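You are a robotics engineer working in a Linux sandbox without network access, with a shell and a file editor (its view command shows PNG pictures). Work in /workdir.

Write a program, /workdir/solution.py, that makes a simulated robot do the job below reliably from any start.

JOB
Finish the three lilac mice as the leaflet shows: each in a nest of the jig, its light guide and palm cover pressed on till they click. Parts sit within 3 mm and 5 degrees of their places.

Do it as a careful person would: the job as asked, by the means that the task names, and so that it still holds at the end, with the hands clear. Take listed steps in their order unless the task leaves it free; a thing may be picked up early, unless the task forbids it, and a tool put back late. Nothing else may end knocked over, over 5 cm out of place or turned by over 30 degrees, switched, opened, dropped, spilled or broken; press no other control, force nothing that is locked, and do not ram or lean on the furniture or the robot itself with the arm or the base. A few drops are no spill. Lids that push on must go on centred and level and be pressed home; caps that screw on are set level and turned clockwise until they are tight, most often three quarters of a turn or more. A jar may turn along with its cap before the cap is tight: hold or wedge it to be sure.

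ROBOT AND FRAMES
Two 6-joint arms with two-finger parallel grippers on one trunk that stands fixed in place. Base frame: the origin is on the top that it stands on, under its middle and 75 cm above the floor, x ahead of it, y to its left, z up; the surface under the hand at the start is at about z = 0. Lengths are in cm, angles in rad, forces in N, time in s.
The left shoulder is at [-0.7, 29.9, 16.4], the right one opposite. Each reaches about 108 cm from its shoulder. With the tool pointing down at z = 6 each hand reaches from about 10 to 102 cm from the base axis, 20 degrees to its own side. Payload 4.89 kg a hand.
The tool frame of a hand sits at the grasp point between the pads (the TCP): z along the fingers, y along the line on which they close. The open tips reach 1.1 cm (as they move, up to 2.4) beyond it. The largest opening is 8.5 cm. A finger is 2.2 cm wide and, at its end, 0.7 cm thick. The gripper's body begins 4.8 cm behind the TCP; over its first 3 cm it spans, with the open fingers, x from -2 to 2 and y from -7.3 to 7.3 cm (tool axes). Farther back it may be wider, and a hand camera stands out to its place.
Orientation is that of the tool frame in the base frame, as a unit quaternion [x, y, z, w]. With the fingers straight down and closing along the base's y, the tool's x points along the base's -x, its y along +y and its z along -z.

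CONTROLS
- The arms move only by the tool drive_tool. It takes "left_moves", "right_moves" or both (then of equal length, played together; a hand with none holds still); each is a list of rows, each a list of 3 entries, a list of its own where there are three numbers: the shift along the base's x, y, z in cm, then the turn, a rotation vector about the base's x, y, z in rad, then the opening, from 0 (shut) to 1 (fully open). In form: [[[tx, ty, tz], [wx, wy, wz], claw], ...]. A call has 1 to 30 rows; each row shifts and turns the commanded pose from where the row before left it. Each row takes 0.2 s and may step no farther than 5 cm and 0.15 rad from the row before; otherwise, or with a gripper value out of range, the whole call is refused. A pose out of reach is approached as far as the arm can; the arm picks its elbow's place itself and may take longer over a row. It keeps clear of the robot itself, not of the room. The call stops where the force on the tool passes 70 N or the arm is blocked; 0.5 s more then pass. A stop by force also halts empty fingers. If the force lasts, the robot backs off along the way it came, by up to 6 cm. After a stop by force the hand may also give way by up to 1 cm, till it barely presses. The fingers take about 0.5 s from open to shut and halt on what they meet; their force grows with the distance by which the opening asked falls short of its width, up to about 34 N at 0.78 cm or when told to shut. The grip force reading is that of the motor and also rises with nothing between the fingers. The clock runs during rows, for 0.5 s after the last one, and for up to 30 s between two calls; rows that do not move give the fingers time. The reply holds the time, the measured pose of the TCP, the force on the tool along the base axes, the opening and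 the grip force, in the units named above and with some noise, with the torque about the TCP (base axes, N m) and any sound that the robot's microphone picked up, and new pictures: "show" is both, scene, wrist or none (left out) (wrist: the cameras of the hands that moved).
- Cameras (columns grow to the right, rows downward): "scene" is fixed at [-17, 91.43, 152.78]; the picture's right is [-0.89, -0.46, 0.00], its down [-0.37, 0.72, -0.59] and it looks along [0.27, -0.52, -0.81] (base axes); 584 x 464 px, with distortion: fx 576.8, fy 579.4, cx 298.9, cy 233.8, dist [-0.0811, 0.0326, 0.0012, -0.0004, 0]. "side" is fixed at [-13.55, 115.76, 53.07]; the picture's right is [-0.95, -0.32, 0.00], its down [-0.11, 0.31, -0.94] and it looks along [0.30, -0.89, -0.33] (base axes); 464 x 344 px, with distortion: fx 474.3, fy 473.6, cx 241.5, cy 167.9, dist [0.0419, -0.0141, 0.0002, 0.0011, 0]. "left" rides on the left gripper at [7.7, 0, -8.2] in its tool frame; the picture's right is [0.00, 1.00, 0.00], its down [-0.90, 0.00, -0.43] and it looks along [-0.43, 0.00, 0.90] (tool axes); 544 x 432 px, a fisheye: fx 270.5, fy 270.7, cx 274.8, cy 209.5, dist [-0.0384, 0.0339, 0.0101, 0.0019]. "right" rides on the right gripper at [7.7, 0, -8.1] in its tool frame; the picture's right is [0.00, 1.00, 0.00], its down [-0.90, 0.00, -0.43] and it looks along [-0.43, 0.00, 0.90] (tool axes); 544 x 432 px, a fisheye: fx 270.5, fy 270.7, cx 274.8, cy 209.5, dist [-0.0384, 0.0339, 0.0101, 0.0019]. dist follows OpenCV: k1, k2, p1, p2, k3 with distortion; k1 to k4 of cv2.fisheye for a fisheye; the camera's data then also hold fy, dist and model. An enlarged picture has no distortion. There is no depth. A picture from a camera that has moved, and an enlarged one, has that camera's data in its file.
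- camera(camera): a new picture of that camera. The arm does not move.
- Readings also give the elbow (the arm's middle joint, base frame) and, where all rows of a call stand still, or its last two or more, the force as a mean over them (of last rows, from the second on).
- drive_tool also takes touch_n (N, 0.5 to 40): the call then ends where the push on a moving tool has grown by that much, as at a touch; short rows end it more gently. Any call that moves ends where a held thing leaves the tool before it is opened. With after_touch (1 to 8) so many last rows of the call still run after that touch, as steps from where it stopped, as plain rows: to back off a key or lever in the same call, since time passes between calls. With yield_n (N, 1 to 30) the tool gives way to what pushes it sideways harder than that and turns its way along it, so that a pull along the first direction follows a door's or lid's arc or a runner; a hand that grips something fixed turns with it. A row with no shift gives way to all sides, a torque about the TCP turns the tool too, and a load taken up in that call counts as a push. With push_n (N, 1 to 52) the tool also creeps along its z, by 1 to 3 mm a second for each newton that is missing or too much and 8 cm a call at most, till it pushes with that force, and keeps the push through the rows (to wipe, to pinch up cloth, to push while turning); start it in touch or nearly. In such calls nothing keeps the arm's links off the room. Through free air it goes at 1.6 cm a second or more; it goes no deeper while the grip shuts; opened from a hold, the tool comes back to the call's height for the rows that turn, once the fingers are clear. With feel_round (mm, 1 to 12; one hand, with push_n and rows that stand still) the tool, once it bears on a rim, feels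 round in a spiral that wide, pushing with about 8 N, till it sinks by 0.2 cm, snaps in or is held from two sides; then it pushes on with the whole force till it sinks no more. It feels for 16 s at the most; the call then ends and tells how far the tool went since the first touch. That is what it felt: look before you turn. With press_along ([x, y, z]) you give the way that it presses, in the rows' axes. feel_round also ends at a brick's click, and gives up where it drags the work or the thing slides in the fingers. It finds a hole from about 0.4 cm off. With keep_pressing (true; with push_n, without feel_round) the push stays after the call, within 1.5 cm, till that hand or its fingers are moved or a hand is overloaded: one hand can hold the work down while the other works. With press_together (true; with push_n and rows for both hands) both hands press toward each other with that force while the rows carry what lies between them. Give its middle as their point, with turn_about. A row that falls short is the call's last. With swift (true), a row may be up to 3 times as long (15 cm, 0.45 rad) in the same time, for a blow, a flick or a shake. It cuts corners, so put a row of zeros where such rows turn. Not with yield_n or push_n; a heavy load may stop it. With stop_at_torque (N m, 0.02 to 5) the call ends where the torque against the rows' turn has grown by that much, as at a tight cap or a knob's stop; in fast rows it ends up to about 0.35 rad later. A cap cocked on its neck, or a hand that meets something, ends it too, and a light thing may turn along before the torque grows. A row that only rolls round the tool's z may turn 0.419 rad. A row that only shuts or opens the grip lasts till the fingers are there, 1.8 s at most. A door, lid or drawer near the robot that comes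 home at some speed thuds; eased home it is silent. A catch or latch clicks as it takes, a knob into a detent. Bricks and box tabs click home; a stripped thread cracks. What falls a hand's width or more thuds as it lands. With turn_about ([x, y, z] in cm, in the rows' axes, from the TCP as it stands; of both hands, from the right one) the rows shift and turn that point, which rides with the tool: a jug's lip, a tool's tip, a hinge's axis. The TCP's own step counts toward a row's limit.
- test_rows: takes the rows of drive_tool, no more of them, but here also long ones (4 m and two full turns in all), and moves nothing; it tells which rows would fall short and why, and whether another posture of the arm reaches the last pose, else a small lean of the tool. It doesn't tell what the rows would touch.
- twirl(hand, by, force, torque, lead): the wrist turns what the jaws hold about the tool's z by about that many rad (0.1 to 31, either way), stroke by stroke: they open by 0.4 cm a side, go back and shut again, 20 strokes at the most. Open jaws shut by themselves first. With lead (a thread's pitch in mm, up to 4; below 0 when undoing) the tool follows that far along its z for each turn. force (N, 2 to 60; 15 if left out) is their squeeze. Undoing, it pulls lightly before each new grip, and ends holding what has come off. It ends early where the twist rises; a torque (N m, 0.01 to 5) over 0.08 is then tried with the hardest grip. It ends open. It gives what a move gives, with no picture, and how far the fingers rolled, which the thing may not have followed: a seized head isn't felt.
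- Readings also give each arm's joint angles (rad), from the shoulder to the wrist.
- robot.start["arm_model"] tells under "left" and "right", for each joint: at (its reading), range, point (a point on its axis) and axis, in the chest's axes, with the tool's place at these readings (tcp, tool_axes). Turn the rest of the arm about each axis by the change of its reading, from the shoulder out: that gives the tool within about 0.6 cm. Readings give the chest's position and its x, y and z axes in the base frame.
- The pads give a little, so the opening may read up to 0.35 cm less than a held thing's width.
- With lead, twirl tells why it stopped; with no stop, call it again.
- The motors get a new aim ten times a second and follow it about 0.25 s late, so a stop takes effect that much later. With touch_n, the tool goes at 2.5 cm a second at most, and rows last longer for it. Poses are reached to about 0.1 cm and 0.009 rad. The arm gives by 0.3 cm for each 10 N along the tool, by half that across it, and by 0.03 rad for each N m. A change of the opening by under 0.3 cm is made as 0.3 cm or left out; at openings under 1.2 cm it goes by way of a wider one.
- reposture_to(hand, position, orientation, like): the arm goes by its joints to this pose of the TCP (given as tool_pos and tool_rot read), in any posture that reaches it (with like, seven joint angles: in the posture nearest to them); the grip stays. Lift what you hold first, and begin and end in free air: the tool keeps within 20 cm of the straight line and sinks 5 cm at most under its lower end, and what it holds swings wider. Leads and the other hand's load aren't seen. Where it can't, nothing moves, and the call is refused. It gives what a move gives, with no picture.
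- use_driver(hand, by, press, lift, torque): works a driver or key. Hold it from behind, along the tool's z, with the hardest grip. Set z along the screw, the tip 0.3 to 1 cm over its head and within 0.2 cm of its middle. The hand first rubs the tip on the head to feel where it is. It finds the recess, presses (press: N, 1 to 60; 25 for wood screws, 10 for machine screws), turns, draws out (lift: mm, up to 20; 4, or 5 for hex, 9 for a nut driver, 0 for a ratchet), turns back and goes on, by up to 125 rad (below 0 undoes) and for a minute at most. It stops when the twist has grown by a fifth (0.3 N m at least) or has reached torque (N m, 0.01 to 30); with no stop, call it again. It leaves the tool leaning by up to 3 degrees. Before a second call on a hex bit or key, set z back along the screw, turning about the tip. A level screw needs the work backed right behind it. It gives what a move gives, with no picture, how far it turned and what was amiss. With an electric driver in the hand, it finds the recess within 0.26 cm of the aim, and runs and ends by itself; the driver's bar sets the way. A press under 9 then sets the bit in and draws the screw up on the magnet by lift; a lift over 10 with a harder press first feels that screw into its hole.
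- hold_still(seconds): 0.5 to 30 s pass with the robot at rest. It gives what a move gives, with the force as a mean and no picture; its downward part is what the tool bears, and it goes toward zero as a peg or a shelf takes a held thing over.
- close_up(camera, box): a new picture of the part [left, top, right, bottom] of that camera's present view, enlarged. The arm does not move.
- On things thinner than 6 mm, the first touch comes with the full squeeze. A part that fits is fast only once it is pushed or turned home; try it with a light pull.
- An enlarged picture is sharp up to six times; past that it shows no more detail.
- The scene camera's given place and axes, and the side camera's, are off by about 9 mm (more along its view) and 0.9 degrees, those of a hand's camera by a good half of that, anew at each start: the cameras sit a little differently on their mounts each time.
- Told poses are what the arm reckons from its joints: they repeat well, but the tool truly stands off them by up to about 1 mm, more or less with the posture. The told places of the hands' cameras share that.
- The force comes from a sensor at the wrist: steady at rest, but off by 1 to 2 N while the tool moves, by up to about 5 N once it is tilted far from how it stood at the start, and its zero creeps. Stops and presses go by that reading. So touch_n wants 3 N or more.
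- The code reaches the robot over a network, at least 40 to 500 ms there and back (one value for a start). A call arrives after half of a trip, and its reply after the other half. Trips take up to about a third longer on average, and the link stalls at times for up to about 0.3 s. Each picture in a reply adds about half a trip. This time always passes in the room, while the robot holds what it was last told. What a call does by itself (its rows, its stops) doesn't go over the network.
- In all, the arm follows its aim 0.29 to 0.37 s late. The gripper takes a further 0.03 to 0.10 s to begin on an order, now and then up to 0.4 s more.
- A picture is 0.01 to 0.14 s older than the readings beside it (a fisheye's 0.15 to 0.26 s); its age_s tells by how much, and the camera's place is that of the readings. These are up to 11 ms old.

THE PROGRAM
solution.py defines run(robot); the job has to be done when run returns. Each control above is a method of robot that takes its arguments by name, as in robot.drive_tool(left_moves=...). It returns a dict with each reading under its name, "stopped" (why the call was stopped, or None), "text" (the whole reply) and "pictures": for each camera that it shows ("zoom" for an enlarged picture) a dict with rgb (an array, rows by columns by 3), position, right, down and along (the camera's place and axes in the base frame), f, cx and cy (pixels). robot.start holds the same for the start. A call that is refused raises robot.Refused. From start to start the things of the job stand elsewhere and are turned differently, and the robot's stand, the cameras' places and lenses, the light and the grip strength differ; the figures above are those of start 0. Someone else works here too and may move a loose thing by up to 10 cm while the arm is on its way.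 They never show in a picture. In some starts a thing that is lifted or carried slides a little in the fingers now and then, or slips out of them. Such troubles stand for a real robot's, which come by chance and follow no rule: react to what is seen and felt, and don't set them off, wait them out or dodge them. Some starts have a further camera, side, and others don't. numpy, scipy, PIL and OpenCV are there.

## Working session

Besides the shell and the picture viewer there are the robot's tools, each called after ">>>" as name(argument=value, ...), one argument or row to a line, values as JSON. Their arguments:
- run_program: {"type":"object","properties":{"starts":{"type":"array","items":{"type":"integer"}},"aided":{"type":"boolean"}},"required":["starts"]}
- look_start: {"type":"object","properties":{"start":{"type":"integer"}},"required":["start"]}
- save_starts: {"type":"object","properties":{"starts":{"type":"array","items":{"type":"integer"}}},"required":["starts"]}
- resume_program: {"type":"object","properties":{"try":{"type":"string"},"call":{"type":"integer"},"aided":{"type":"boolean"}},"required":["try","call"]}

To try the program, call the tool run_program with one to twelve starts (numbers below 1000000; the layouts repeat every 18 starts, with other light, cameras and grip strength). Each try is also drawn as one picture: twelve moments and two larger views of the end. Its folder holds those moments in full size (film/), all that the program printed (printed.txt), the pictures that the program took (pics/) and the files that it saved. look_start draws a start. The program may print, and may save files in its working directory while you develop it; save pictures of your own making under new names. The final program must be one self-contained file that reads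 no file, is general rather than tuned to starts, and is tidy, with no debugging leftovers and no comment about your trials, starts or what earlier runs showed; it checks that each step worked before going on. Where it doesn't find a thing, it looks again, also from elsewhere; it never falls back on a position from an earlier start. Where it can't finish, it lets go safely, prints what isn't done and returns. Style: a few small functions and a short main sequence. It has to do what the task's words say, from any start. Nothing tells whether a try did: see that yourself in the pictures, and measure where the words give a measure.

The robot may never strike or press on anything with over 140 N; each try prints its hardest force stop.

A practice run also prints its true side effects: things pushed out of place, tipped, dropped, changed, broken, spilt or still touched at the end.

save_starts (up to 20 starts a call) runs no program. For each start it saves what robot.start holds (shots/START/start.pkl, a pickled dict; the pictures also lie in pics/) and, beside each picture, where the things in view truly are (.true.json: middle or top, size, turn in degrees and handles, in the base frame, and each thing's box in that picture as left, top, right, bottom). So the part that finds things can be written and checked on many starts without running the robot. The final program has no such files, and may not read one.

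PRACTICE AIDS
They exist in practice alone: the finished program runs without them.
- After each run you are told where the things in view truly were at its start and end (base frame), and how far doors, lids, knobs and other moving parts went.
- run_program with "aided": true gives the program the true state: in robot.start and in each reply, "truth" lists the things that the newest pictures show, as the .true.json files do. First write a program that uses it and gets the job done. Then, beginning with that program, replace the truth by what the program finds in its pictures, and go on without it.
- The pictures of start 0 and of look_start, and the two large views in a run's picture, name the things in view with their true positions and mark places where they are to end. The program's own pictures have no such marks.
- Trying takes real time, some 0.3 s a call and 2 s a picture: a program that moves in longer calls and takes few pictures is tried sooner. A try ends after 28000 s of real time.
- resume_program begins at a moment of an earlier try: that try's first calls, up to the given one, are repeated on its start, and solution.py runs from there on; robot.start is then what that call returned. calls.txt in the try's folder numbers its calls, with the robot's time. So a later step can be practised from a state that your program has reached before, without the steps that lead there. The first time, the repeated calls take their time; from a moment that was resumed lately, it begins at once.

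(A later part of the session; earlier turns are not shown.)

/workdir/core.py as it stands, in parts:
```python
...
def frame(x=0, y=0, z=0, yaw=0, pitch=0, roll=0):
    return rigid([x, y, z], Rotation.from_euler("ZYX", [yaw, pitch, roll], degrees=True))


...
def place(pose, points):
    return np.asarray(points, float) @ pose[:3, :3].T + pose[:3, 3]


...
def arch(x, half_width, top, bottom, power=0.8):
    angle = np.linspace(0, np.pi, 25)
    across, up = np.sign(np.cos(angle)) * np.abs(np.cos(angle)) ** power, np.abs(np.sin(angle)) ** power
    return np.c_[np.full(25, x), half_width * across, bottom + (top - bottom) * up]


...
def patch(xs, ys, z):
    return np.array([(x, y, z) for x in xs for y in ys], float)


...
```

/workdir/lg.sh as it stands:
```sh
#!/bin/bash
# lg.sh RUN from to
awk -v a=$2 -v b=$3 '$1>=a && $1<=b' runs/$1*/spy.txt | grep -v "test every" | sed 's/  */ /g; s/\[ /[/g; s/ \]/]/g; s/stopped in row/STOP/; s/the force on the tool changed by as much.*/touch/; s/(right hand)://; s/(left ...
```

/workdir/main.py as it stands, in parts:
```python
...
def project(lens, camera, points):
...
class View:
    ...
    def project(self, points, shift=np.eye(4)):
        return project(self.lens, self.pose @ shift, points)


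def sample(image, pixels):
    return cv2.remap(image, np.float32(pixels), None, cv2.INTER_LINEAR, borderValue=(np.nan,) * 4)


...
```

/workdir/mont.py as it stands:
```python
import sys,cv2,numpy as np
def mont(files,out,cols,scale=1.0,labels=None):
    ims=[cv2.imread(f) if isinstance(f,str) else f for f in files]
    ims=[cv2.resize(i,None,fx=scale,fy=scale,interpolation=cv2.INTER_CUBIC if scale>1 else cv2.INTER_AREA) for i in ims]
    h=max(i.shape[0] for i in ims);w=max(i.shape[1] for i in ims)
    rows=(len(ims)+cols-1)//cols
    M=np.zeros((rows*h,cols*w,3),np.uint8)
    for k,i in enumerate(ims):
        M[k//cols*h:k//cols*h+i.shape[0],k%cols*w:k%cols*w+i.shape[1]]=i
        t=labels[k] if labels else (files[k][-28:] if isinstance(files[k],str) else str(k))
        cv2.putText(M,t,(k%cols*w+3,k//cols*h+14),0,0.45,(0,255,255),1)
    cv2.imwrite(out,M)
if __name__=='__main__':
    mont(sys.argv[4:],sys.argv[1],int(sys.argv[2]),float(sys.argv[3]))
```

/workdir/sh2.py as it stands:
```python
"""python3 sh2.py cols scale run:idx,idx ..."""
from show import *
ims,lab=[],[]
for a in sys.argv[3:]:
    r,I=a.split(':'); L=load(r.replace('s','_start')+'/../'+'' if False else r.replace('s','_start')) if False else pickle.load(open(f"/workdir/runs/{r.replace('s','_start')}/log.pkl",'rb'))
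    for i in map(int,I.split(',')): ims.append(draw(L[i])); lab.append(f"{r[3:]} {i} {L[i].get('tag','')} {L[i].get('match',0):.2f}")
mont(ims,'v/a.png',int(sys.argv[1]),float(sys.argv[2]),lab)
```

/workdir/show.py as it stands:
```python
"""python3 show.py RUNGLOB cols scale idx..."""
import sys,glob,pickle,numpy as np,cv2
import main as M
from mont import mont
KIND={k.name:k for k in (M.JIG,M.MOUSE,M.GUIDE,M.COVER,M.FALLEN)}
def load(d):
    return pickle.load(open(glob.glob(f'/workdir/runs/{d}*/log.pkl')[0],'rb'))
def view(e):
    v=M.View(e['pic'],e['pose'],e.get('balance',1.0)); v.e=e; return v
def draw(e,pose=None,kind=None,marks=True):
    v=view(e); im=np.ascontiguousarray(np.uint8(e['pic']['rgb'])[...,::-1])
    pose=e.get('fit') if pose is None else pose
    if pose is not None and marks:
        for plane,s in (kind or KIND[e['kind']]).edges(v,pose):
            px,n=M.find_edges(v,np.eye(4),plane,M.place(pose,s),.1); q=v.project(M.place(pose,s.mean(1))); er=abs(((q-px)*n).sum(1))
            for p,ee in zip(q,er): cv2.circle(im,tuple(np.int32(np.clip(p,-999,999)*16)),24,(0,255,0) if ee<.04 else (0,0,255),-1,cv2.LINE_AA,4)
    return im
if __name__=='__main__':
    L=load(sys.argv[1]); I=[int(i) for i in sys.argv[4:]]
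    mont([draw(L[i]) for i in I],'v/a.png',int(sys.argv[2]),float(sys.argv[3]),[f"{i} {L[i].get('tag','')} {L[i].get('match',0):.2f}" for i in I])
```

View /workdir/v/a.png

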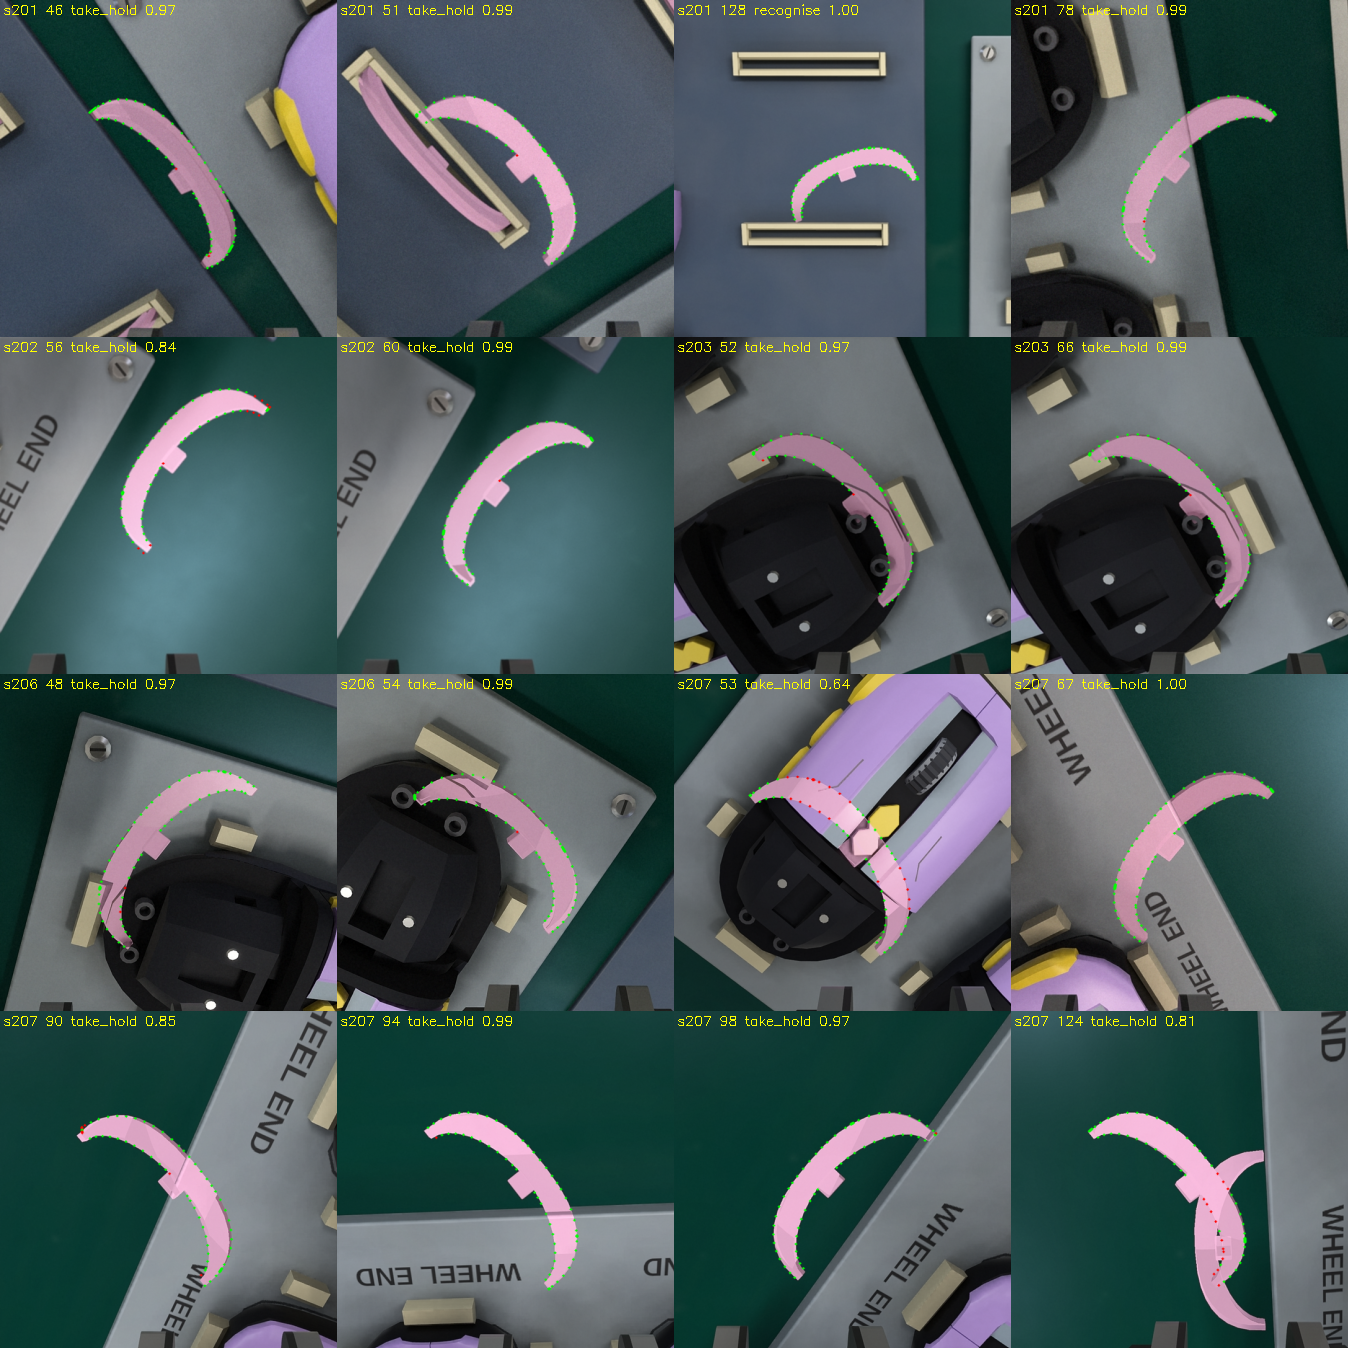

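```bash
cd /workdir && for s in 202 205 206 207 204; do echo == $s; grep -E " [RM] " runs/032_start$s/spy.txt | awk -v s=$s '(s==202 && $1>461 && $1<480)||(s==205 && $1>428 && $1<520)||(s==206 && $1>445 && $1<620 )||(s==207 && $1>767 && $1<785)||(s==204 && $1>71 && $1<90)' | grep -vE "seated|check_hold" | sed 's/  */ /g; s/ d \[[^]]*\]//' | cut -c1-135 | head -14; done
```

```text
== 202
469 R l palm c #99 m=[0.19] NONE at [35. -8.23 1.73 85.04 -8.33 -0. ] [41.6, -9.9, 3.4] 0
470 R l palm c #100 m=[0.7] at [ 23.84 -0.77 2.49 -7.67 -17.93 -3.14] [23.7, -0.9, 1.0] 156
474 M take_hold l cover #101 m=0.42 NONE at [22.92 -0.63 3.33 -8.83] err [-0.78 0.27 2.33] -179.8 tilt 156
== 205
437 R l palm c #87 m=[1.] at [ 27.57 -22.79 1.98 -84.47 -1.23 0.89] [27.5, -22.8, 1.9] 1
441 M take_hold l cover #88 m=1.00 at [ 27.58 -22.84 1.96 -84.6 ] err [ 0.08 -0.04 0.06] 0.4 tilt 1
444 M take_hold l cover #89 m=0.99 at [ 27.56 -22.82 1.96 -84.59] err [ 0.06 -0.02 0.06] 0.4 tilt 1
479 R l palm c #96 m=[0.38] NONE at [ 21.25 -43.86 1.4 169.84 -2.27 -15.03] [22.6, -43.6, 1.4] 156
483 R l palm c #98 m=[0.58] NONE at [ 21.77 -43.62 1.92 -174.71 -13.12 -1.79] [22.6, -43.6, 1.4] 156
487 R l palm c #100 m=[0.61] NONE at [ 22.8 -42.95 1.99 69.54 -24.39 -0.19] [22.6, -43.6, 1.4] 156
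488 R l palm c #101 m=[0.22] NONE at [ 30.52 -12.63 1.53 -37.7 -12.41 5.99] [36.6, -15.0, 3.4] 0
489 R l palm c #102 m=[0.17] NONE at [ 29.97 -2.36 1.53 -26.36 -10.97 -3.29] [36.6, -5.0, 3.4] 0
493 R l palm c #104 m=[0.46] NONE at [ 22.79 -43.45 1.74 73.48 -17.98 -3.09] [22.6, -43.6, 1.4] 156
494 R l palm c #105 m=[0.17] NONE at [ 29.84 -13.59 1.59 -147.2 -2.63 -5.71] [36.6, -15.0, 3.4] 0
495 R l palm c #106 m=[0.18] NONE at [ 30.57 -2.78 1.56 -38.54 -15.29 7.12] [36.6, -5.0, 3.4] 0
496 R l palm c #107 m=[0.23] NONE at [ 30.41 7.92 1.51 -35.88 -9.34 4.78] [36.6, -5.0, 3.4] 0
500 R l palm c #109 m=[0.21] NONE at [ 29.99 -14.44 1.81 -107.45 -1.93 -0.89] [36.6, -15.0, 3.4] 0
501 R l palm c #110 m=[0.16] NONE at [ 29.92 -4.04 1.75 -107.13 2.92 -1.75] [36.6, -5.0, 3.4] 0
== 206
453 R r palm c #112 m=[1.] at [31.28 -7.65 1.59 0.17 -8.92 0.11] [31.3, -7.7, 1.6] 9
457 M take_hold r cover #113 m=1.00 at [31.29 -7.69 1.53 0.21] err [-0.01 0.01 -0.07] 0.2 tilt 9
460 M take_hold r cover #114 m=1.00 at [31.29 -7.72 1.54 0.17] err [-0.01 -0.02 -0.06] 0.2 tilt 9
498 R r palm c #121 m=[0.44] NONE at [39.2 -9.73 1.78 24.47 0.8 -2.41] [38.4, -10.0, 1.4] 156
499 R r palm c #122 m=[1.] at [24.08 -7.92 1.5 -3.25 -9.02 -0.01] [24.1, -8.0, 1.6] 9
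503 M take_hold r cover #123 m=1.00 at [24.1 -7.95 1.54 -3.32] err [ 0. 0.05 -0.06] -0.3 tilt 9
506 M take_hold r cover #124 m=1.00 at [24.13 -7.98 1.5 -3.24] err [ 0.03 0.02 -0.1 ] -0.2 tilt 9
543 R r palm c #131 m=[0.37] NONE at [ 38.92 -10.01 1.88 2.55 -10.99 -0.73] [38.4, -10.0, 1.4] 156
547 R r palm c #133 m=[0.57] NONE at [39.14 -9.96 2.22 11.98 -3.35 2.16] [38.4, -10.0, 1.4] 156
548 R r palm c #134 m=[0.25] NONE at [ 30.13 35.14 1.58 104.15 -4.38 1.92] [36.6, 25.1, 3.4] 0
552 R r palm c #136 m=[0.7] NONE at [ 38.42 -9.87 2.56 49.82 -10.93 -7.7 ] [38.4, -10.0, 1.4] 156
556 R r palm c #138 m=[0.5] NONE at [ 37.55 -9.2 1.74 167.49 -24.92 12.85] [38.4, -10.0, 1.4] 156
560 R r palm c #140 m=[0.62] NONE at [ 39.1 -10.63 1.36 45.5 0.5 -1.92] [38.4, -10.0, 1.4] 156
571 R r palm c #142 m=[0.64] NONE at [ 39.11 -10.62 1.36 45.53 0.38 -1.91] [38.4, -10.0, 1.4] 156
== 207
775 R r palm c #173 m=[0.87] at [ 33.71 -41.14 2.68 105.94 -1.88 -1.11] [33.7, -41.5, 1.4] 156
779 M take_hold r cover #174 m=0.65 NONE at [ 33.58 -41.33 3.44 108.15] err [-0.12 0.17 2.04] -173.9 tilt 156
== 204
79 R l mouse #19 m=[1.] at [20.77 11.5 0.26 18.96 -0.4 0.32] [20.7, 11.4, 1.9] 0
83 M take_hold l mouse #20 m=1.00 at [20.74 11.48 0.03 18.96] err [0.04 0.08 0.03] -0.0 tilt 0
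86 M take_hold l mouse #21 m=1.00 at [20.06 12.22 0.02 24.07] err [-0.04 0.02 0.02] 0.1 tilt 0
```

```bash
cd /workdir && python3 - <<'E'
from show import *
ims=[];lab=[]
for r,I in [('202',[100,101]),('205',[98,100]),('206',[136]),('207',[173,174]),('204',[20])]:
    L=load('032_start'+r)
    for i in I: ims.append(draw(L[i],marks=False)); lab.append(f'{r} {i}')
mont(ims,'v/a.png',4,.55,lab)
E
```

```text
(no output)
```

View /workdir/v/a.png

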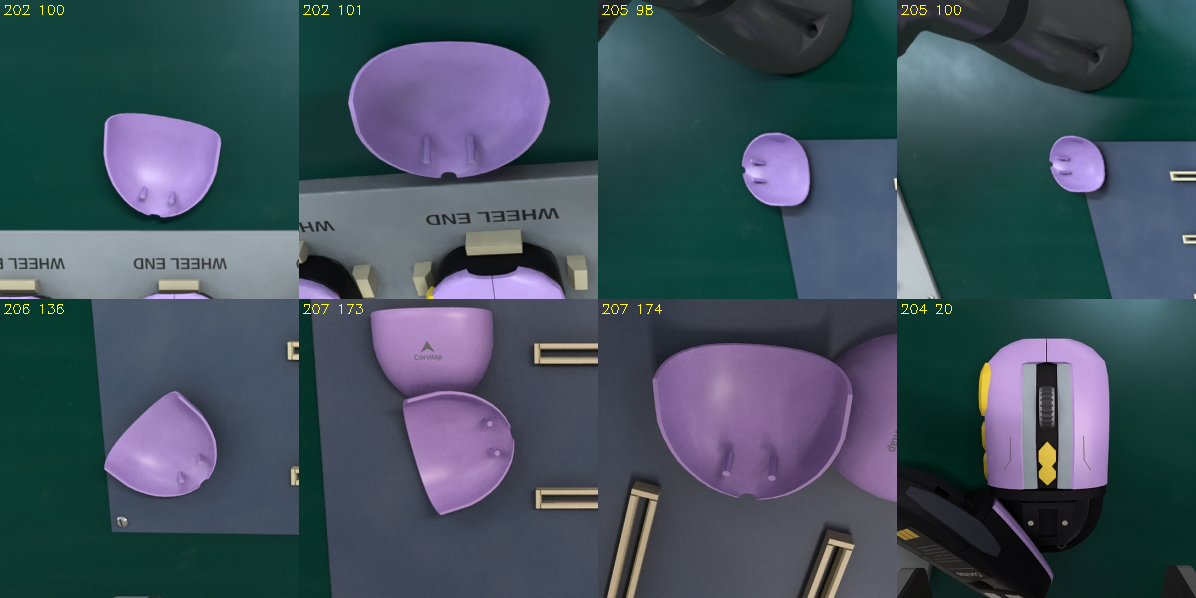

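```bash
cd /workdir && grep -E "CAL" runs/032_start200/spy.txt; cat > ortho.py <<'E'
from show import *
from main import *
def ortho(v,origin,xr,yr,z,s=30):
    xs=np.arange(xr[1],xr[0],-1/s); ys=np.arange(yr[1],yr[0],-1/s)
    G=np.stack([*np.meshgrid(xs,ys,indexing='ij'),np.full((len(xs),len(ys)),z)],-1)+origin
    im=np.ascontiguousarray(np.uint8(np.nan_to_num(sample(np.float32(v.lens['rgb']),v.project(G))))[...,::-1])
    for x in range(int(np.ceil(xr[0])),int(xr[1])+1):
        for y in range(int(np.ceil(yr[0])),int(yr[1])+1):
            p=(int((yr[1]-y)*s),int((xr[1]-x)*s)); cv2.circle(im,p,2 if x%5==0 and y%5==0 else 1,(0,0,255) if x%5==0 and y%5==0 else (0,255,255),-1)
    return im
E
python3 - <<'E'
from ortho import *
L=load('032_start200')
for i,e in enumerate(L[:16]): print(i,e['pose'][:3,3].round(1),e['pic']['rgb'].shape,e.get('tag'))
print([ (i,e['pose'][:3,3].round(0).tolist()) for i,e in enumerate(L) if e['pose'][2,3]>35 and i>16])
E
```

```text
28 CAL right [36.2   0.27  1.02  0.19  0.    0.  ] [36.99  0.06  1.08  0.22  0.    0.07] [0.9  0.89 0.9 ]
51 CAL left [36.99  0.06  1.08  0.22  0.    0.07] [36.99  0.02  1.04 -0.    0.01  0.08] [1.09 1.09 1.1 ]
0 [26.1  6.1 47.5] (432, 544, 3) 
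1 [26.1  6.1 47.5] (544, 544, 3) recognise
2 [36.6  0.4 26.1] (544, 544, 3) 
3 [21.7  0.3 23.5] (544, 544, 3) 
4 [25.6 -9.7 14. ] (544, 544, 3) 
5 [25.6 10.5 14. ] (544, 544, 3) 
6 [33.4 -7.5 14.1] (544, 544, 3) 
7 [33.5  8.  14. ] (544, 544, 3) 
8 [37.2  0.2 26.1] (544, 544, 3) 
9 [22.4  0.1 23.3] (544, 544, 3) 
10 [26.4 -9.8 14. ] (544, 544, 3) 
11 [26.4 10.1 14. ] (544, 544, 3) 
12 [34.1 -7.8 14. ] (544, 544, 3) 
13 [34.2  7.8 14.2] (544, 544, 3) 
14 [26.2 33.8 47.7] (432, 544, 3) 
15 [26.2 33.8 47.7] (544, 544, 3) recognise
[(21, [26.0, 34.0, 48.0]), (22, [26.0, 34.0, 48.0]), (25, [26.0, 48.0, 48.0]), (26, [26.0, 48.0, 48.0]), (32, [26.0, 34.0, 48.0]), (33, [26.0, 34.0, 48.0]), (34, [26.0, 34.0, 48.0]), (40, [26.0, -22.0, 48.0]), (41, [26.0, -22.0, 48.0]), (49, [26.0, -22.0, 48.0]), (50, [26.0, -22.0, 48.0]), (58, [26.0, -22.0, 48.0]), (59, [26.0, -22.0, 48.0]), (67, [26.0, -22.0, 48.0]), (68, [26.0, -22.0, 48.0]), (76, [26.0, -22.0, 48.0]), (77, [26.0, -22.0, 48.0]), (85, [26.0, -22.0, 48.0]), (86, [26.0, -22.0, 48.0]), (89, [26.0, -8.0, 48.0]), (90, [26.0, -8.0, 48.0])]
```

```bash
cd /workdir && python3 - <<'E'
from ortho import *
L=load('032_start200'); o=np.array([37,0,0.])
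a=ortho(view(L[40]),o,(-14,14),(-42,18),1.0,20)
b=ortho(view(L[8]),o,(-9,9),(-6,6),1.8,31.1)
c=ortho(view(L[9]),o,(-9,9),(-6,6),1.8,31.1)
d=ortho(view(L[40]),o,(-12,6),(-30,-18),1.7,31.1)
h=min(x.shape[0] for x in (b,c,d)); r=np.hstack([x[:h] for x in (b,c,d)]); r=np.pad(r,((0,0),(0,a.shape[1]-r.shape[1]),(0,0)))
cv2.imwrite('v/a.png',np.vstack([a,r]))
E
```

```text
(no output)
```

View /workdir/v/a.png

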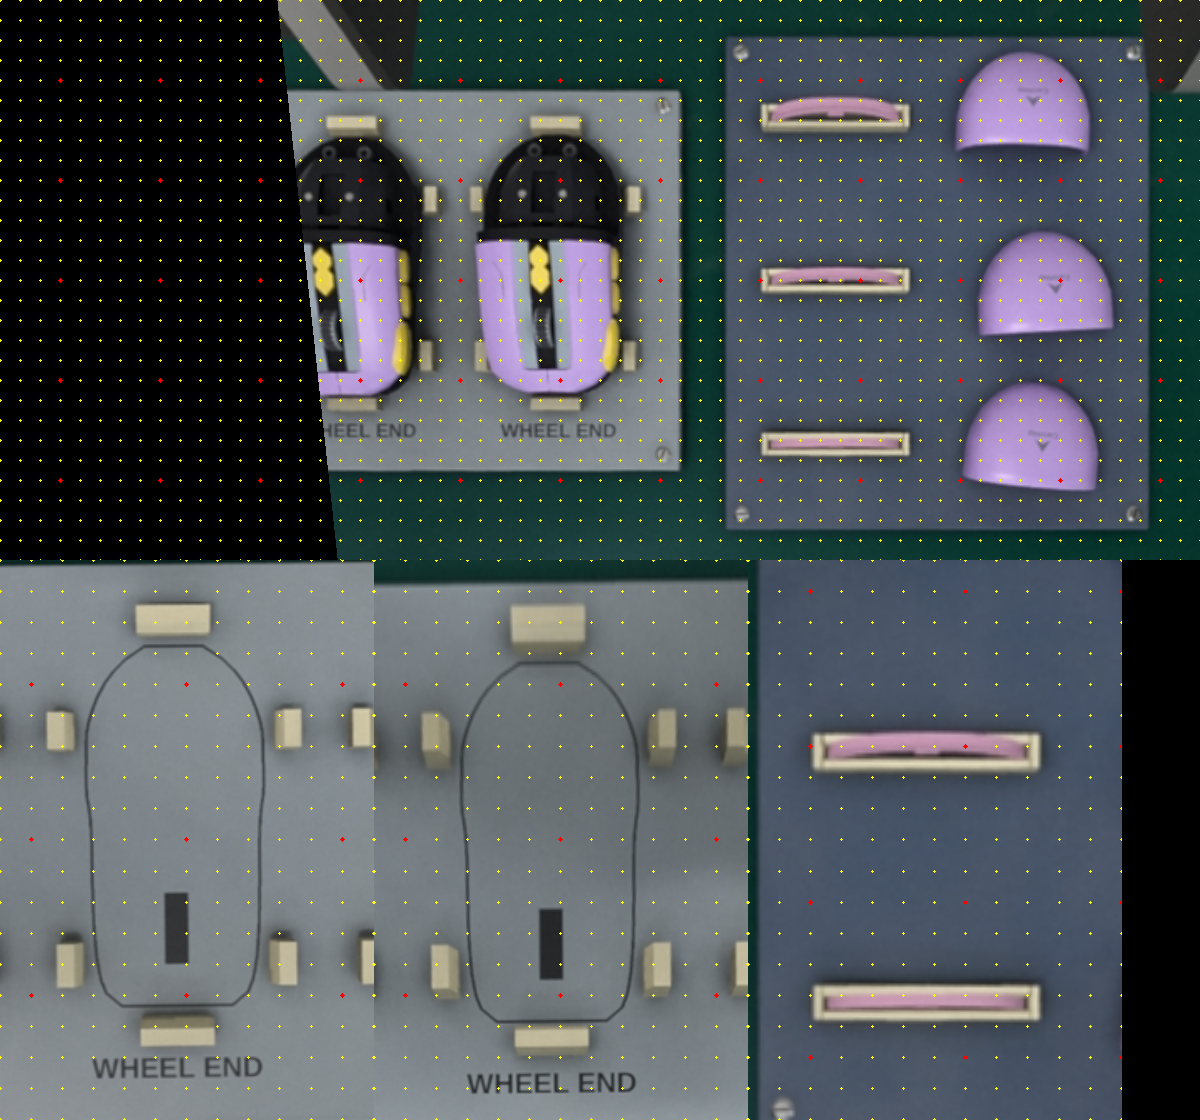

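```bash
cd /workdir && ./lg.sh 032_start202 250 260 140 | grep -v test; echo; ./lg.sh 032_start202 269 312 140 | grep -E " M |STOP|touch|PRINT"; echo; ./lg.sh 032_start201 512 536 140 | grep -v test | tail -19; ./lg.sh 032_start201 556 578 140 | grep -E " M |STOP|touch|PRINT"
```

```text
251 r 4 t 493.3 p [32.02, 5.99, 38.01] F [0.8, -0.5, -0.9] w 2.2 g 0.0 
252 r 26 t 499.4 p [25.28, -10.01, 11.73] F [0.5, -0.7, -0.2] w 2.2 g 0.1 
253 M take_hold r guide #56 m=0.84 at [25.07 -13.75 0.74 -66.46] d [-1.87 1.64 0.31 19.24 -13.06 -6.59] err [0.07 -0.25 0.54] 120.5 tilt 90
254 r 5 t 501.8 p [25.6, -11.69, 7.4] F [0.1, -1.0, 0.0] w 2.2 g 0.1 
255 r 17 {'touch_n': 6} t 506.1 p [25.61, -11.66, 3.53] F [1.1, -0.6, 0.2] w 2.2 g 0.0 
256 M take_hold r guide #57 m=0.99 at [25.1 -13.51 0.3 41.68] d [-0.48 -0.05 0.12 -27.82 13.45 0.01] err [0.1 -0.01 0.1] -131.3 tilt 90
257 r 4 t 509.7 p [25.62, -11.67, 3.48] F [0.5, -0.9, 0.1] w 2.2 g 0.0 
258 r 4 t 511.4 p [25.51, -11.55, 3.45] F [0.2, -0.6, 0.1] w 2.2 g 0.1 
259 r 4 t 513.0 p [25.62, -11.67, 3.43] F [0.3, -0.4, 0.0] w 2.2 g 0.1 
260 r 4 t 514.9 p [25.7, -11.7, 3.41] F [0.0, -0.5, -0.1] w 0.0 g 22.6 
260 PRINT Trying again: the fallen light guide was not gripped.

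272 M take_hold r guide #60 m=0.99 at [25.07 -13.48 0.35 88.24] d [-1.43 0.45 0.15 -14.35 1.87 0.83] err [0.07 0.02 0.15] -84.8 tilt 90
274 r 17 {'touch_n': 6} t 547.5 p [25.48, -11.02, 3.37] F [0.2, -0.6, 1.3] w 2.23 g 0.2  STOP 12  touch
275 M take_hold r guide #61 m=0.99 at [25.11 -13.45 0.34 64.46] d [-0.01 -0.03 0.03 -0. -1.55 1.09] err [0.11 0.05 0.14] -108.5 tilt 90
275 PRINT Trying again: the fallen light guide is not between the fingers.
288 M take_hold r guide #65 m=0.95 at [25.13 -13.51 0.54 -115.22] d [-1.24 0.44 0.19 -5.37 2.72 -2.11] err [0.13 -0.01 0.34] 71.8 tilt 90
290 r 17 {'touch_n': 6} t 587.6 p [24.79, -15.83, 2.38] F [0.2, -0.4, 0.4] w 2.23 g 0.1  STOP 15  touch
291 M take_hold r guide #66 m=0.97 at [25.12 -13.52 0.28 -79.46] d [-0.25 0.04 -0.02 -1.94 -2.67 -0.41] err [0.12 -0.02 0.08] 107.5 tilt 90
294 M check_hold r guide #67 m=0.97 at [25.15 -13.56 8.34 -58.08] d [-0.04 -0.01 0.11 -0.66 -1.12 -2.39] err [0.05 -0.06 0.04] 131.9 tilt 90
297 M check_hold r guide #68 m=0.81 at [30.08 -0.02 17.03 -90.69] d [-0.06 0.01 -0.03 -0.34 -0.47 0.14] err [-0.02 -0.02 0.03] -0.7 tilt 43
301 M take_hold l guide #69 m=0.70 at [30.05 -0.07 17.07 -93.87] d [0.06 -0.03 -0.01 -2.28 0.86 0.05] err [-0.05 -0.07 0.07] -3.9 tilt 43
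304 l 20 {'touch_n': 3} t 626.5 p [30.03, 2.38, 19.48] F [-1.6, 0.3, 0.5] w 0.0 g 23.9  STOP 16  touch
307 l 8 {'touch_n': 6} t 632.5 p [30.03, 2.05, 19.25] F [-2.8, 0.5, -0.3] w 2.2 g 0.1 
308 M take_hold l guide #70 m=0.91 at [30.07 -0.29 16.82 -94.13] d [-0.02 0.02 -0.22 -0.21 0.39 -1.53] err [-0.03 -0.19 -0.08] -4.1 tilt 43

519 r 4 t 1066.2 p [28.45, -24.84, 2.86] F [-1.5, -1.6, 0.7] w 0.99 g 40.8 
520 r 6 t 1068.5 p [28.45, -24.83, 10.44] F [-0.6, -2.4, -0.9] w 0.99 g 41.1 
521 M check_hold r guide #131 m=0.95 at [29.26 -27.06 8.25 165.82] d [-0.06 -0. -0.04 0. -0.4 0.04] err [-0.04 0.04 0.05] -34.2 tilt 90
522 r 30 t 1076.2 p [32.3, -1.63, 18.56] F [-2.6, -2.3, 1.5] w 0.99 g 40.7 
523 r 1 t 1077.5 p [32.3, -1.63, 18.56] F [-2.5, -2.7, 1.3] w 0.99 g 41.2 
524 M check_hold r guide #132 m=0.69 at [29.98 -0.03 17. -89.51] d [0.01 -0. 0.01 0.22 -0.33 -0.06] err [-0.02 -0.03 0.1] -179.5 tilt 42
525 l 27 t 1086.7 p [45.97, 41.96, 37.96] F [-0.6, -0.3, -0.2] w 2.21 g 0.1 
526 l 4 t 1088.5 p [45.97, 41.96, 37.97] F [-0.8, -0.3, -0.2] w 2.21 g 0.0 
527 l 21 t 1093.8 p [30.0, 7.27, 24.14] F [-0.6, -1.1, -0.2] w 2.21 g 0.0 
528 M take_hold l guide #133 m=0.62 at [30.84 0.17 17.11 -91.36] d [-0.06 0.86 0.22 -1.31 0.7 0.9] err [0.84 0.17 0.21] 178.6 tilt 43
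529 l 4 t 1098.6 p [30.0, 7.27, 24.13] F [-0.7, -1.0, 0.0] w 0.0 g 32.4 
530 l 5 t 1100.6 p [30.7, 3.38, 20.32] F [-1.0, -1.2, 0.4] w 0.0 g 32.4 
531 l 19 {'touch_n': 3} t 1104.5 p [30.79, 2.5, 19.52] F [-1.4, -0.8, -0.1] w 0.0 g 33.4  STOP 15  touch
532 l 4 t 1106.4 p [30.83, 3.22, 20.23] F [-0.6, -1.5, -0.7] w 0.0 g 32.5 
533 l 4 t 1108.5 p [30.83, 3.22, 20.22] F [-0.7, -1.4, -0.4] w 2.21 g 0.0 
534 l 8 {'touch_n': 6} t 1111.1 p [30.79, 2.29, 19.25] F [-3.0, 0.8, 2.2] w 2.21 g 0.8 
535 M take_hold l guide #134 m=0.69 at [29.85 -0.17 16.76 -92.35] d [0.02 -1. -0.28 -0.74 0.67 -1.18] err [-0.25 -0.07 -0.04] 177.7 tilt 43
535 PRINT Trying again: the light guide is not between the fingers.
536 l 4 t 1115.9 p [30.76, 2.27, 19.2] F [-2.6, 1.0, 0.6] w 3.39 g 0.1 
557 M take_hold r guide #137 m=0.97 at [14.48 -1.8 0.16 85.57] d [-0.11 -0.02 0.07 4.72 0.83 -0.12] err [-0.02 -0. -0.04] -132.4 tilt 90
559 r 17 {'touch_n': 6} t 1185.1 p [13.0, 0.06, 2.43] F [-1.3, -1.9, 1.1] w 2.21 g 0.0  STOP 14  touch
560 M take_hold r guide #138 m=0.95 at [14.47 -1.82 0.38 134.31] d [0.22 -0.02 0.04 -1.85 -4.07 -1.09] err [-0.03 -0.02 0.18] -83.7 tilt 90
563 M check_hold r guide #139 m=0.93 at [14.44 -1.73 8.39 162.42] d [-0.03 0.06 -0.02 0.11 -1.65 -0.39] err [-0.06 -0.03 0.19] -56.6 tilt 90
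566 M check_hold r guide #140 m=0.72 at [30.03 0.16 16.93 -90.5] d [-0.03 0. -0.01 -0.41 -0.62 0.16] err [0.03 -0.04 0.13] 179.5 tilt 43
570 M take_hold l guide #141 m=0.68 at [30.89 0.38 17.01 -92.54] d [-0.11 0.86 0.21 -1.46 0.9 0.85] err [0.89 0.18 0.21] 177.5 tilt 43
573 l 20 {'touch_n': 3} t 1228.1 p [30.77, 2.72, 19.41] F [-1.6, -1.1, -0.2] w 0.0 g 32.0  STOP 16  touch
576 l 8 {'touch_n': 6} t 1234.7 p [30.81, 2.51, 19.19] F [-4.1, 1.5, 2.5] w 2.21 g 0.3 
577 M take_hold l guide #142 m=0.74 at [29.95 0.04 16.6 -93.73] d [-0.02 -0.95 -0.32 -0.87 0.37 -1.23] err [-0.15 -0.06 -0.1] 176.3 tilt 44
577 PRINT Trying again: the light guide is not between the fingers.
```

```bash
cd /workdir && python3 - <<'E'
from ortho import *
L=load('032_start200')
I=[i for i,e in enumerate(L) if e.get('kind')=='mouse' and e.get('tag')=='seated']
print([(i,(inv(L[i]['fit'])@L[i]['pose'])[:3,3].round(1).tolist()) for i in I])
L2=load('032_start203')
ims=[]
for e in (L[I[3]],L[I[4]],L[I[6]],L2[52]):
    v=view(e); im=np.clip(np.float32(e['pic']['rgb'])[...,::-1]/255,0,1)**.5*255; im=np.ascontiguousarray(np.uint8(im))
    m=e['fit'] if e['kind']=='mouse' else frame(32.7,-10.1,1)
    for P,c in [(patch([1.3,2,3,3.9],[-1.9,1.9],3.1),(0,0,255)),(place(COVER.seat,COVER_SHELL[::25]),(0,255,0)),(place(COVER.seat,COVER_SHELL[24::25]),(0,255,0)),
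        (np.concatenate([arch(x,3.25,t,1.6,.5) for x,t in [(-5.4,2.3),(-3,3.1),(0,3.9)]]),(255,255,0)),(patch([6.05,7.1],[-1.2,1.2],.8),(0,255,255)),(patch([2.4,3.7,-5.15,-3.85],[-4,-3.2,3.2,4],.8),(0,255,255))]:
        for p in v.project(place(m,P)): cv2.circle(im,tuple(np.int32(p)),2,c,-1)
    ims.append(im)
mont(ims,'v/a.png',2,.9)
E
```

```text
[(20, [-5.8, -0.2, 16.3]), (31, [-3.7, -0.2, 17.2]), (39, [-5.0, -0.3, 16.6]), (45, [1.2, -7.7, 16.9]), (46, [1.2, -7.6, 19.7]), (48, [1.5, -7.6, 17.8]), (54, [1.3, -7.7, 16.7]), (55, [1.2, -7.5, 19.8]), (57, [1.5, -7.7, 17.7]), (63, [1.4, -7.8, 16.9]), (64, [1.0, -7.4, 19.9]), (66, [1.6, -7.7, 17.8]), (72, [-3.3, -0.3, 15.4]), (73, [-1.5, -0.1, 18.6]), (75, [-4.2, -0.3, 17.9]), (81, [-3.3, -0.1, 15.4]), (82, [-1.3, -0.2, 18.6]), (84, [-4.2, -0.3, 18.0]), (94, [-3.4, -0.4, 15.4]), (95, [-1.6, -0.2, 18.4]), (97, [-4.2, -0.3, 18.0])]
```

View /workdir/v/a.png

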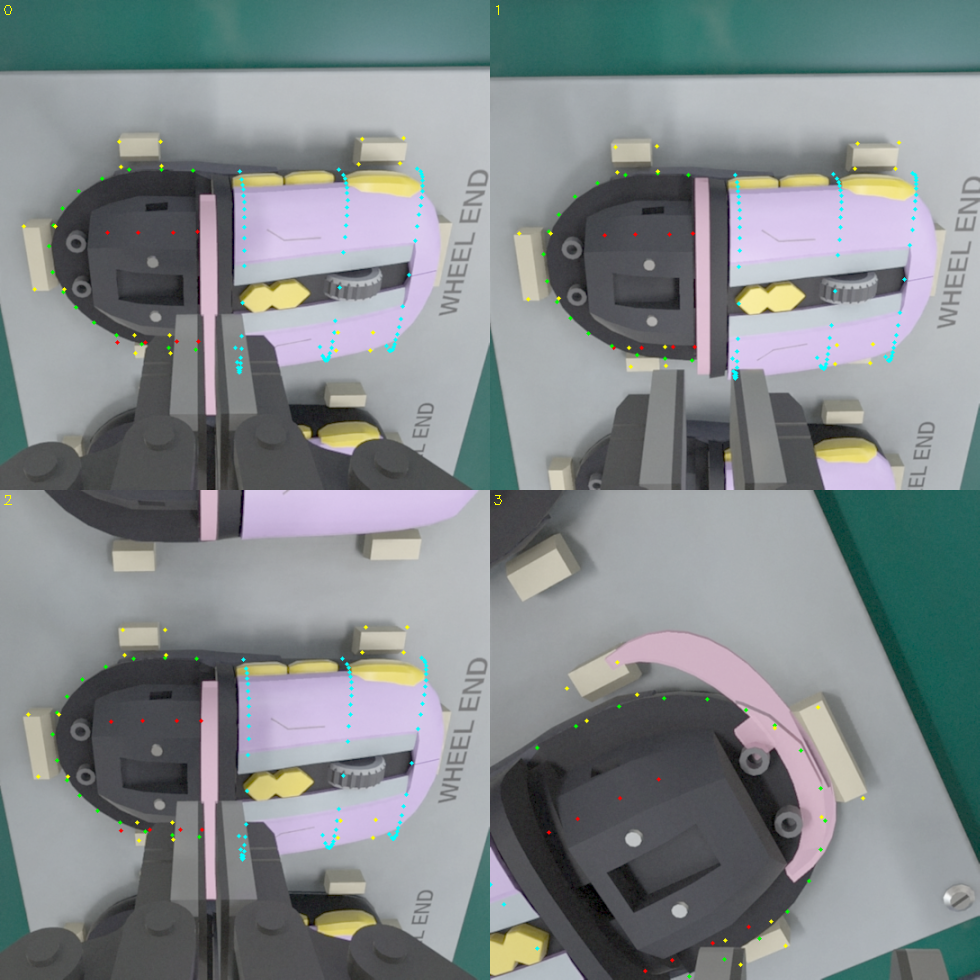

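```bash
cd /workdir && ./lg.sh 032_start201 349 406 150 | grep -E " M |STOP|touch|PRINT|p \[3[34]\.[0-9]*, -[45]" | cut -c1-140; python3 sh2.py 3 .7 032s201:84,85,86,87,88,89
```

```text
349 M check_hold l guide #80 m=0.96 at [40.88 -9.09 8.3 -171.45] d [-0.06 -0.02 0.01 -0.24 0.73 0.5] err [-0.12 0.01 0.1] -122.5 tilt 90
352 M check_hold l guide #81 m=0.68 at [29.99 -0.09 16.92 90.1] d [0.02 0.01 -0. -0.09 -0.85 0.07] err [-0.01 0.01 0.12] 0.1 tilt 44
356 M take_hold r guide #82 m=0.74 at [30.03 -0.14 16.87 93.15] d [-0.08 -0.04 -0. 2.19 1.53 -0.05] err [0.03 -0.04 0.07] 3.2 tilt 44
359 r 20 {'touch_n': 3} t 758.7 p [30.14, -2.57, 19.31] F [-1.7, -2.9, 3.2] w 0.0 g 31.0  STOP 15  touch
362 r 8 {'touch_n': 6} t 765.3 p [30.1, -2.26, 19.06] F [-2.1, -2.1, 2.1] w 2.21 g 0.1 
363 M take_hold r guide #83 m=1.00 at [30.13 0.05 16.64 93.21] d [-0.02 -0.1 -0.2 0.06 0.44 1.2] err [0.03 0.15 -0.16] 3.2 tilt 44
373 r 26 t 798.6 p [33.62, -4.91, 12.3] F [-0.2, -2.2, -1.4] w 0.35 g 37.1 
374 r 9 {'touch_n': 8} t 801.5 p [33.7, -4.97, 9.44] F [-0.6, -2.3, -0.7] w 0.35 g 36.5 
375 M check_hold r guide #84 m=0.72 at [33.7 -4.92 6.33 0.72] d [-0. 0.05 0.01 0.72 0.12 -1.31] err [-0. -0.02 0.03] 0.7 tilt 1
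376 M seated r mouse #85 m=0.85 at [32.67 -4.96 1.05 -0.07] d [0.04 0.04 -0.06 -0.07 -0.1 0.22] err [-0.03 0.04 0.05] -0.1 tilt 0
377 r 4 t 806.5 p [34.02, -5.15, 7.72] F [-0.9, -2.1, -1.0] w 0.35 g 36.0 
378 r 4 t 808.4 p [34.0, -5.06, 7.7] F [-0.3, -2.5, -1.3] w 0.35 g 36.2 
379 r 4 t 810.2 p [34.0, -5.06, 7.7] F [-0.9, -1.6, -0.5] w 0.35 g 36.9 
380 r 4 t 812.1 p [33.9, -5.05, 7.71] F [-0.4, -2.4, -0.2] w 0.35 g 36.0 
381 r 4 t 813.9 p [33.81, -5.09, 7.7] F [-0.5, -2.1, -0.3] w 0.35 g 36.8 
382 r 4 t 815.7 p [33.69, -5.09, 7.81] F [-0.6, -1.8, -0.5] w 0.35 g 36.5 
383 r 4 t 817.6 p [33.61, -5.09, 7.78] F [-1.0, -2.2, -0.6] w 0.35 g 36.6 
384 r 4 t 819.4 p [33.61, -5.09, 7.78] F [-0.8, -2.2, -0.6] w 0.35 g 36.9 
385 r 4 t 821.3 p [33.53, -5.1, 7.82] F [1.4, -1.7, 0.3] w 0.35 g 36.2 
386 r 7 {'touch_n': 5} t 823.0 p [33.53, -5.11, 7.41] F [-0.3, -2.5, -0.1] w 0.35 g 36.4  STOP 4  touch
387 r 4 t 824.8 p [33.9, -5.09, 7.73] F [-0.6, -1.3, -0.7] w 0.35 g 36.7 
388 r 4 t 826.7 p [33.99, -5.09, 7.72] F [-0.6, -2.4, -0.3] w 0.35 g 37.0 
389 r 4 t 828.6 p [33.91, -5.06, 7.7] F [0.0, -1.9, -0.7] w 0.35 g 36.5 
390 r 4 t 830.4 p [33.83, -5.08, 7.7] F [0.6, -2.4, -0.6] w 0.35 g 36.8 
391 r 4 t 832.2 p [33.83, -5.08, 7.7] F [0.8, -2.5, -0.9] w 0.35 g 36.4 
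392 r 7 {'touch_n': 5} t 834.0 p [33.72, -5.1, 7.31] F [0.2, -2.1, 0.0] w 0.35 g 36.4  STOP 4  touch
393 r 4 t 836.0 p [33.78, -5.09, 7.31] F [-0.9, -2.3, -0.4] w 0.99 g 0.0 
394 r 5 t 838.0 p [33.68, -5.18, 12.28] F [-0.4, -2.7, -1.8] w 0.99 g 0.1 
395 M seated r mouse #86 m=0.98 at [32.54 -4.92 1.05 -0.46] d [-0.09 0.07 -0.05 -0.46 -0.12 0.13] err [-0.06 -0.02 0.05] -0.5 tilt 0
396 M seated r guide #87 m=0.85 at [34. -5.04 4.18 -0.33] d [0.4 -0.1 0.35 0.12 0.62 -0.18] err [0. -0.04 -0.02] -0.3 tilt 3
396 PRINT Trying again: the light guide lies askew.
397 r 4 t 841.5 p [33.68, -5.18, 12.28] F [-0.2, -2.3, -2.1] w 2.21 g 0.1 
398 r 5 t 843.6 p [33.73, -5.3, 17.34] F [-0.3, -2.4, -0.7] w 2.21 g 0.0 
399 r 4 t 845.4 p [33.73, -5.3, 17.33] F [-0.5, -2.4, -1.1] w 2.21 g 0.1 
400 r 4 t 847.7 p [33.73, -5.3, 17.33] F [-0.2, -2.2, -0.9] w 8.48 g 0.1 
401 r 30 t 854.7 p [33.66, -5.03, 14.07] F [-0.7, -1.9, -0.8] w 8.48 g 0.0 
402 r 2 t 856.1 p [33.65, -5.03, 14.07] F [-0.5, -2.4, -1.0] w 8.48 g 0.1 
403 M find r guide #88 m=0.82 at [34.02 -5. 4.17 -0.59] d [0.32 -0.01 0.3 -0.59 0.59 0.21] err [0.02 -0. -0.03] -0.6 tilt 3
404 M seated r mouse #89 m=0.99 at [32.54 -4.95 1.09 -0.41] d [-0.09 0.04 -0.02 -0.41 0.12 -0.1] err [-0.06 -0.04 0.09] -0.4 tilt 0
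405 M seated r guide #90 m=0.85 at [34.01 -5. 4.18 -0.58] d [0.4 -0.05 0.33 -0.17 0.62 0.23] err [0.01 0. -0.02] -0.6 tilt 3
405 PRINT Trying again: the light guide lies askew.
406 r 4 t 860.0 p [33.65, -5.03, 14.07] F [-1.1, -1.9, -1.0] w 8.48 g 0.0 
```

View /workdir/v/a.png

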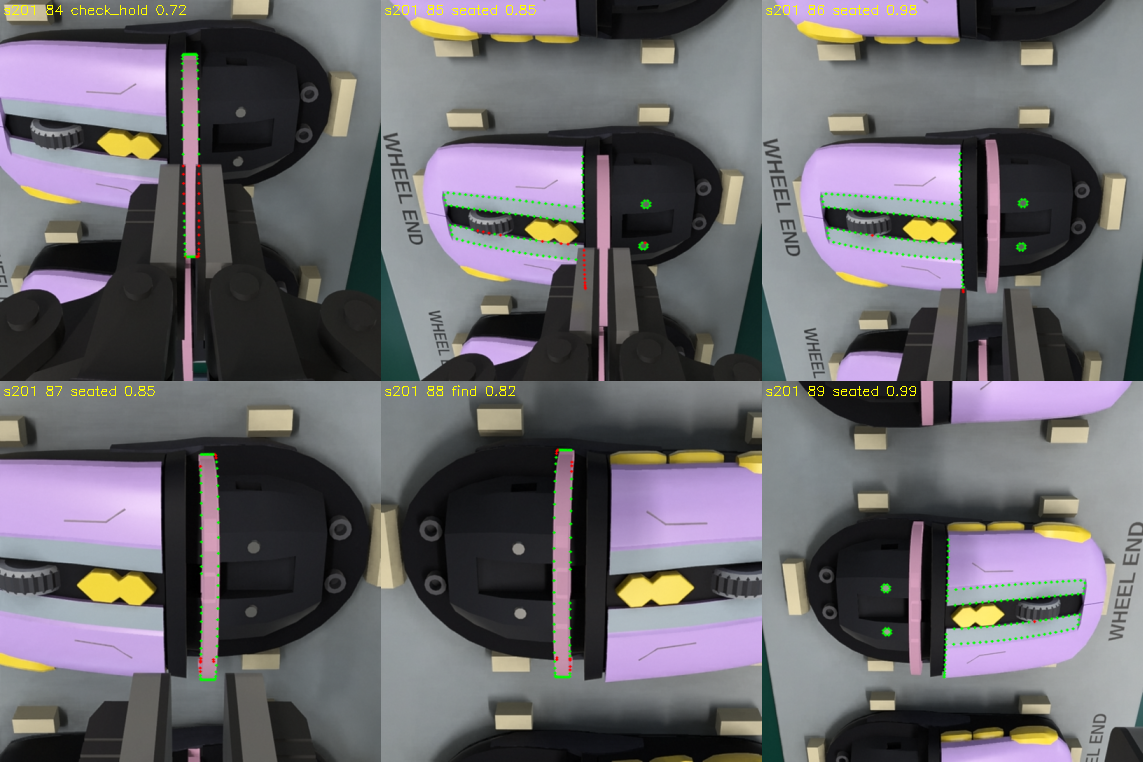

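```bash
cd /workdir && python3 - <<'E'
from show import *
L=load('032_start206')
ims=[cv2.imread('start0/pics/000_side.png'),cv2.imread('runs/032_start206/film/'+sorted(__import__('os').listdir('runs/032_start206/film'))[6]),np.uint8(L[0]['pic']['rgb'])[...,::-1]]
mont(ims,'v/a.png',3,.85)
E
```

```text
(no output)
```

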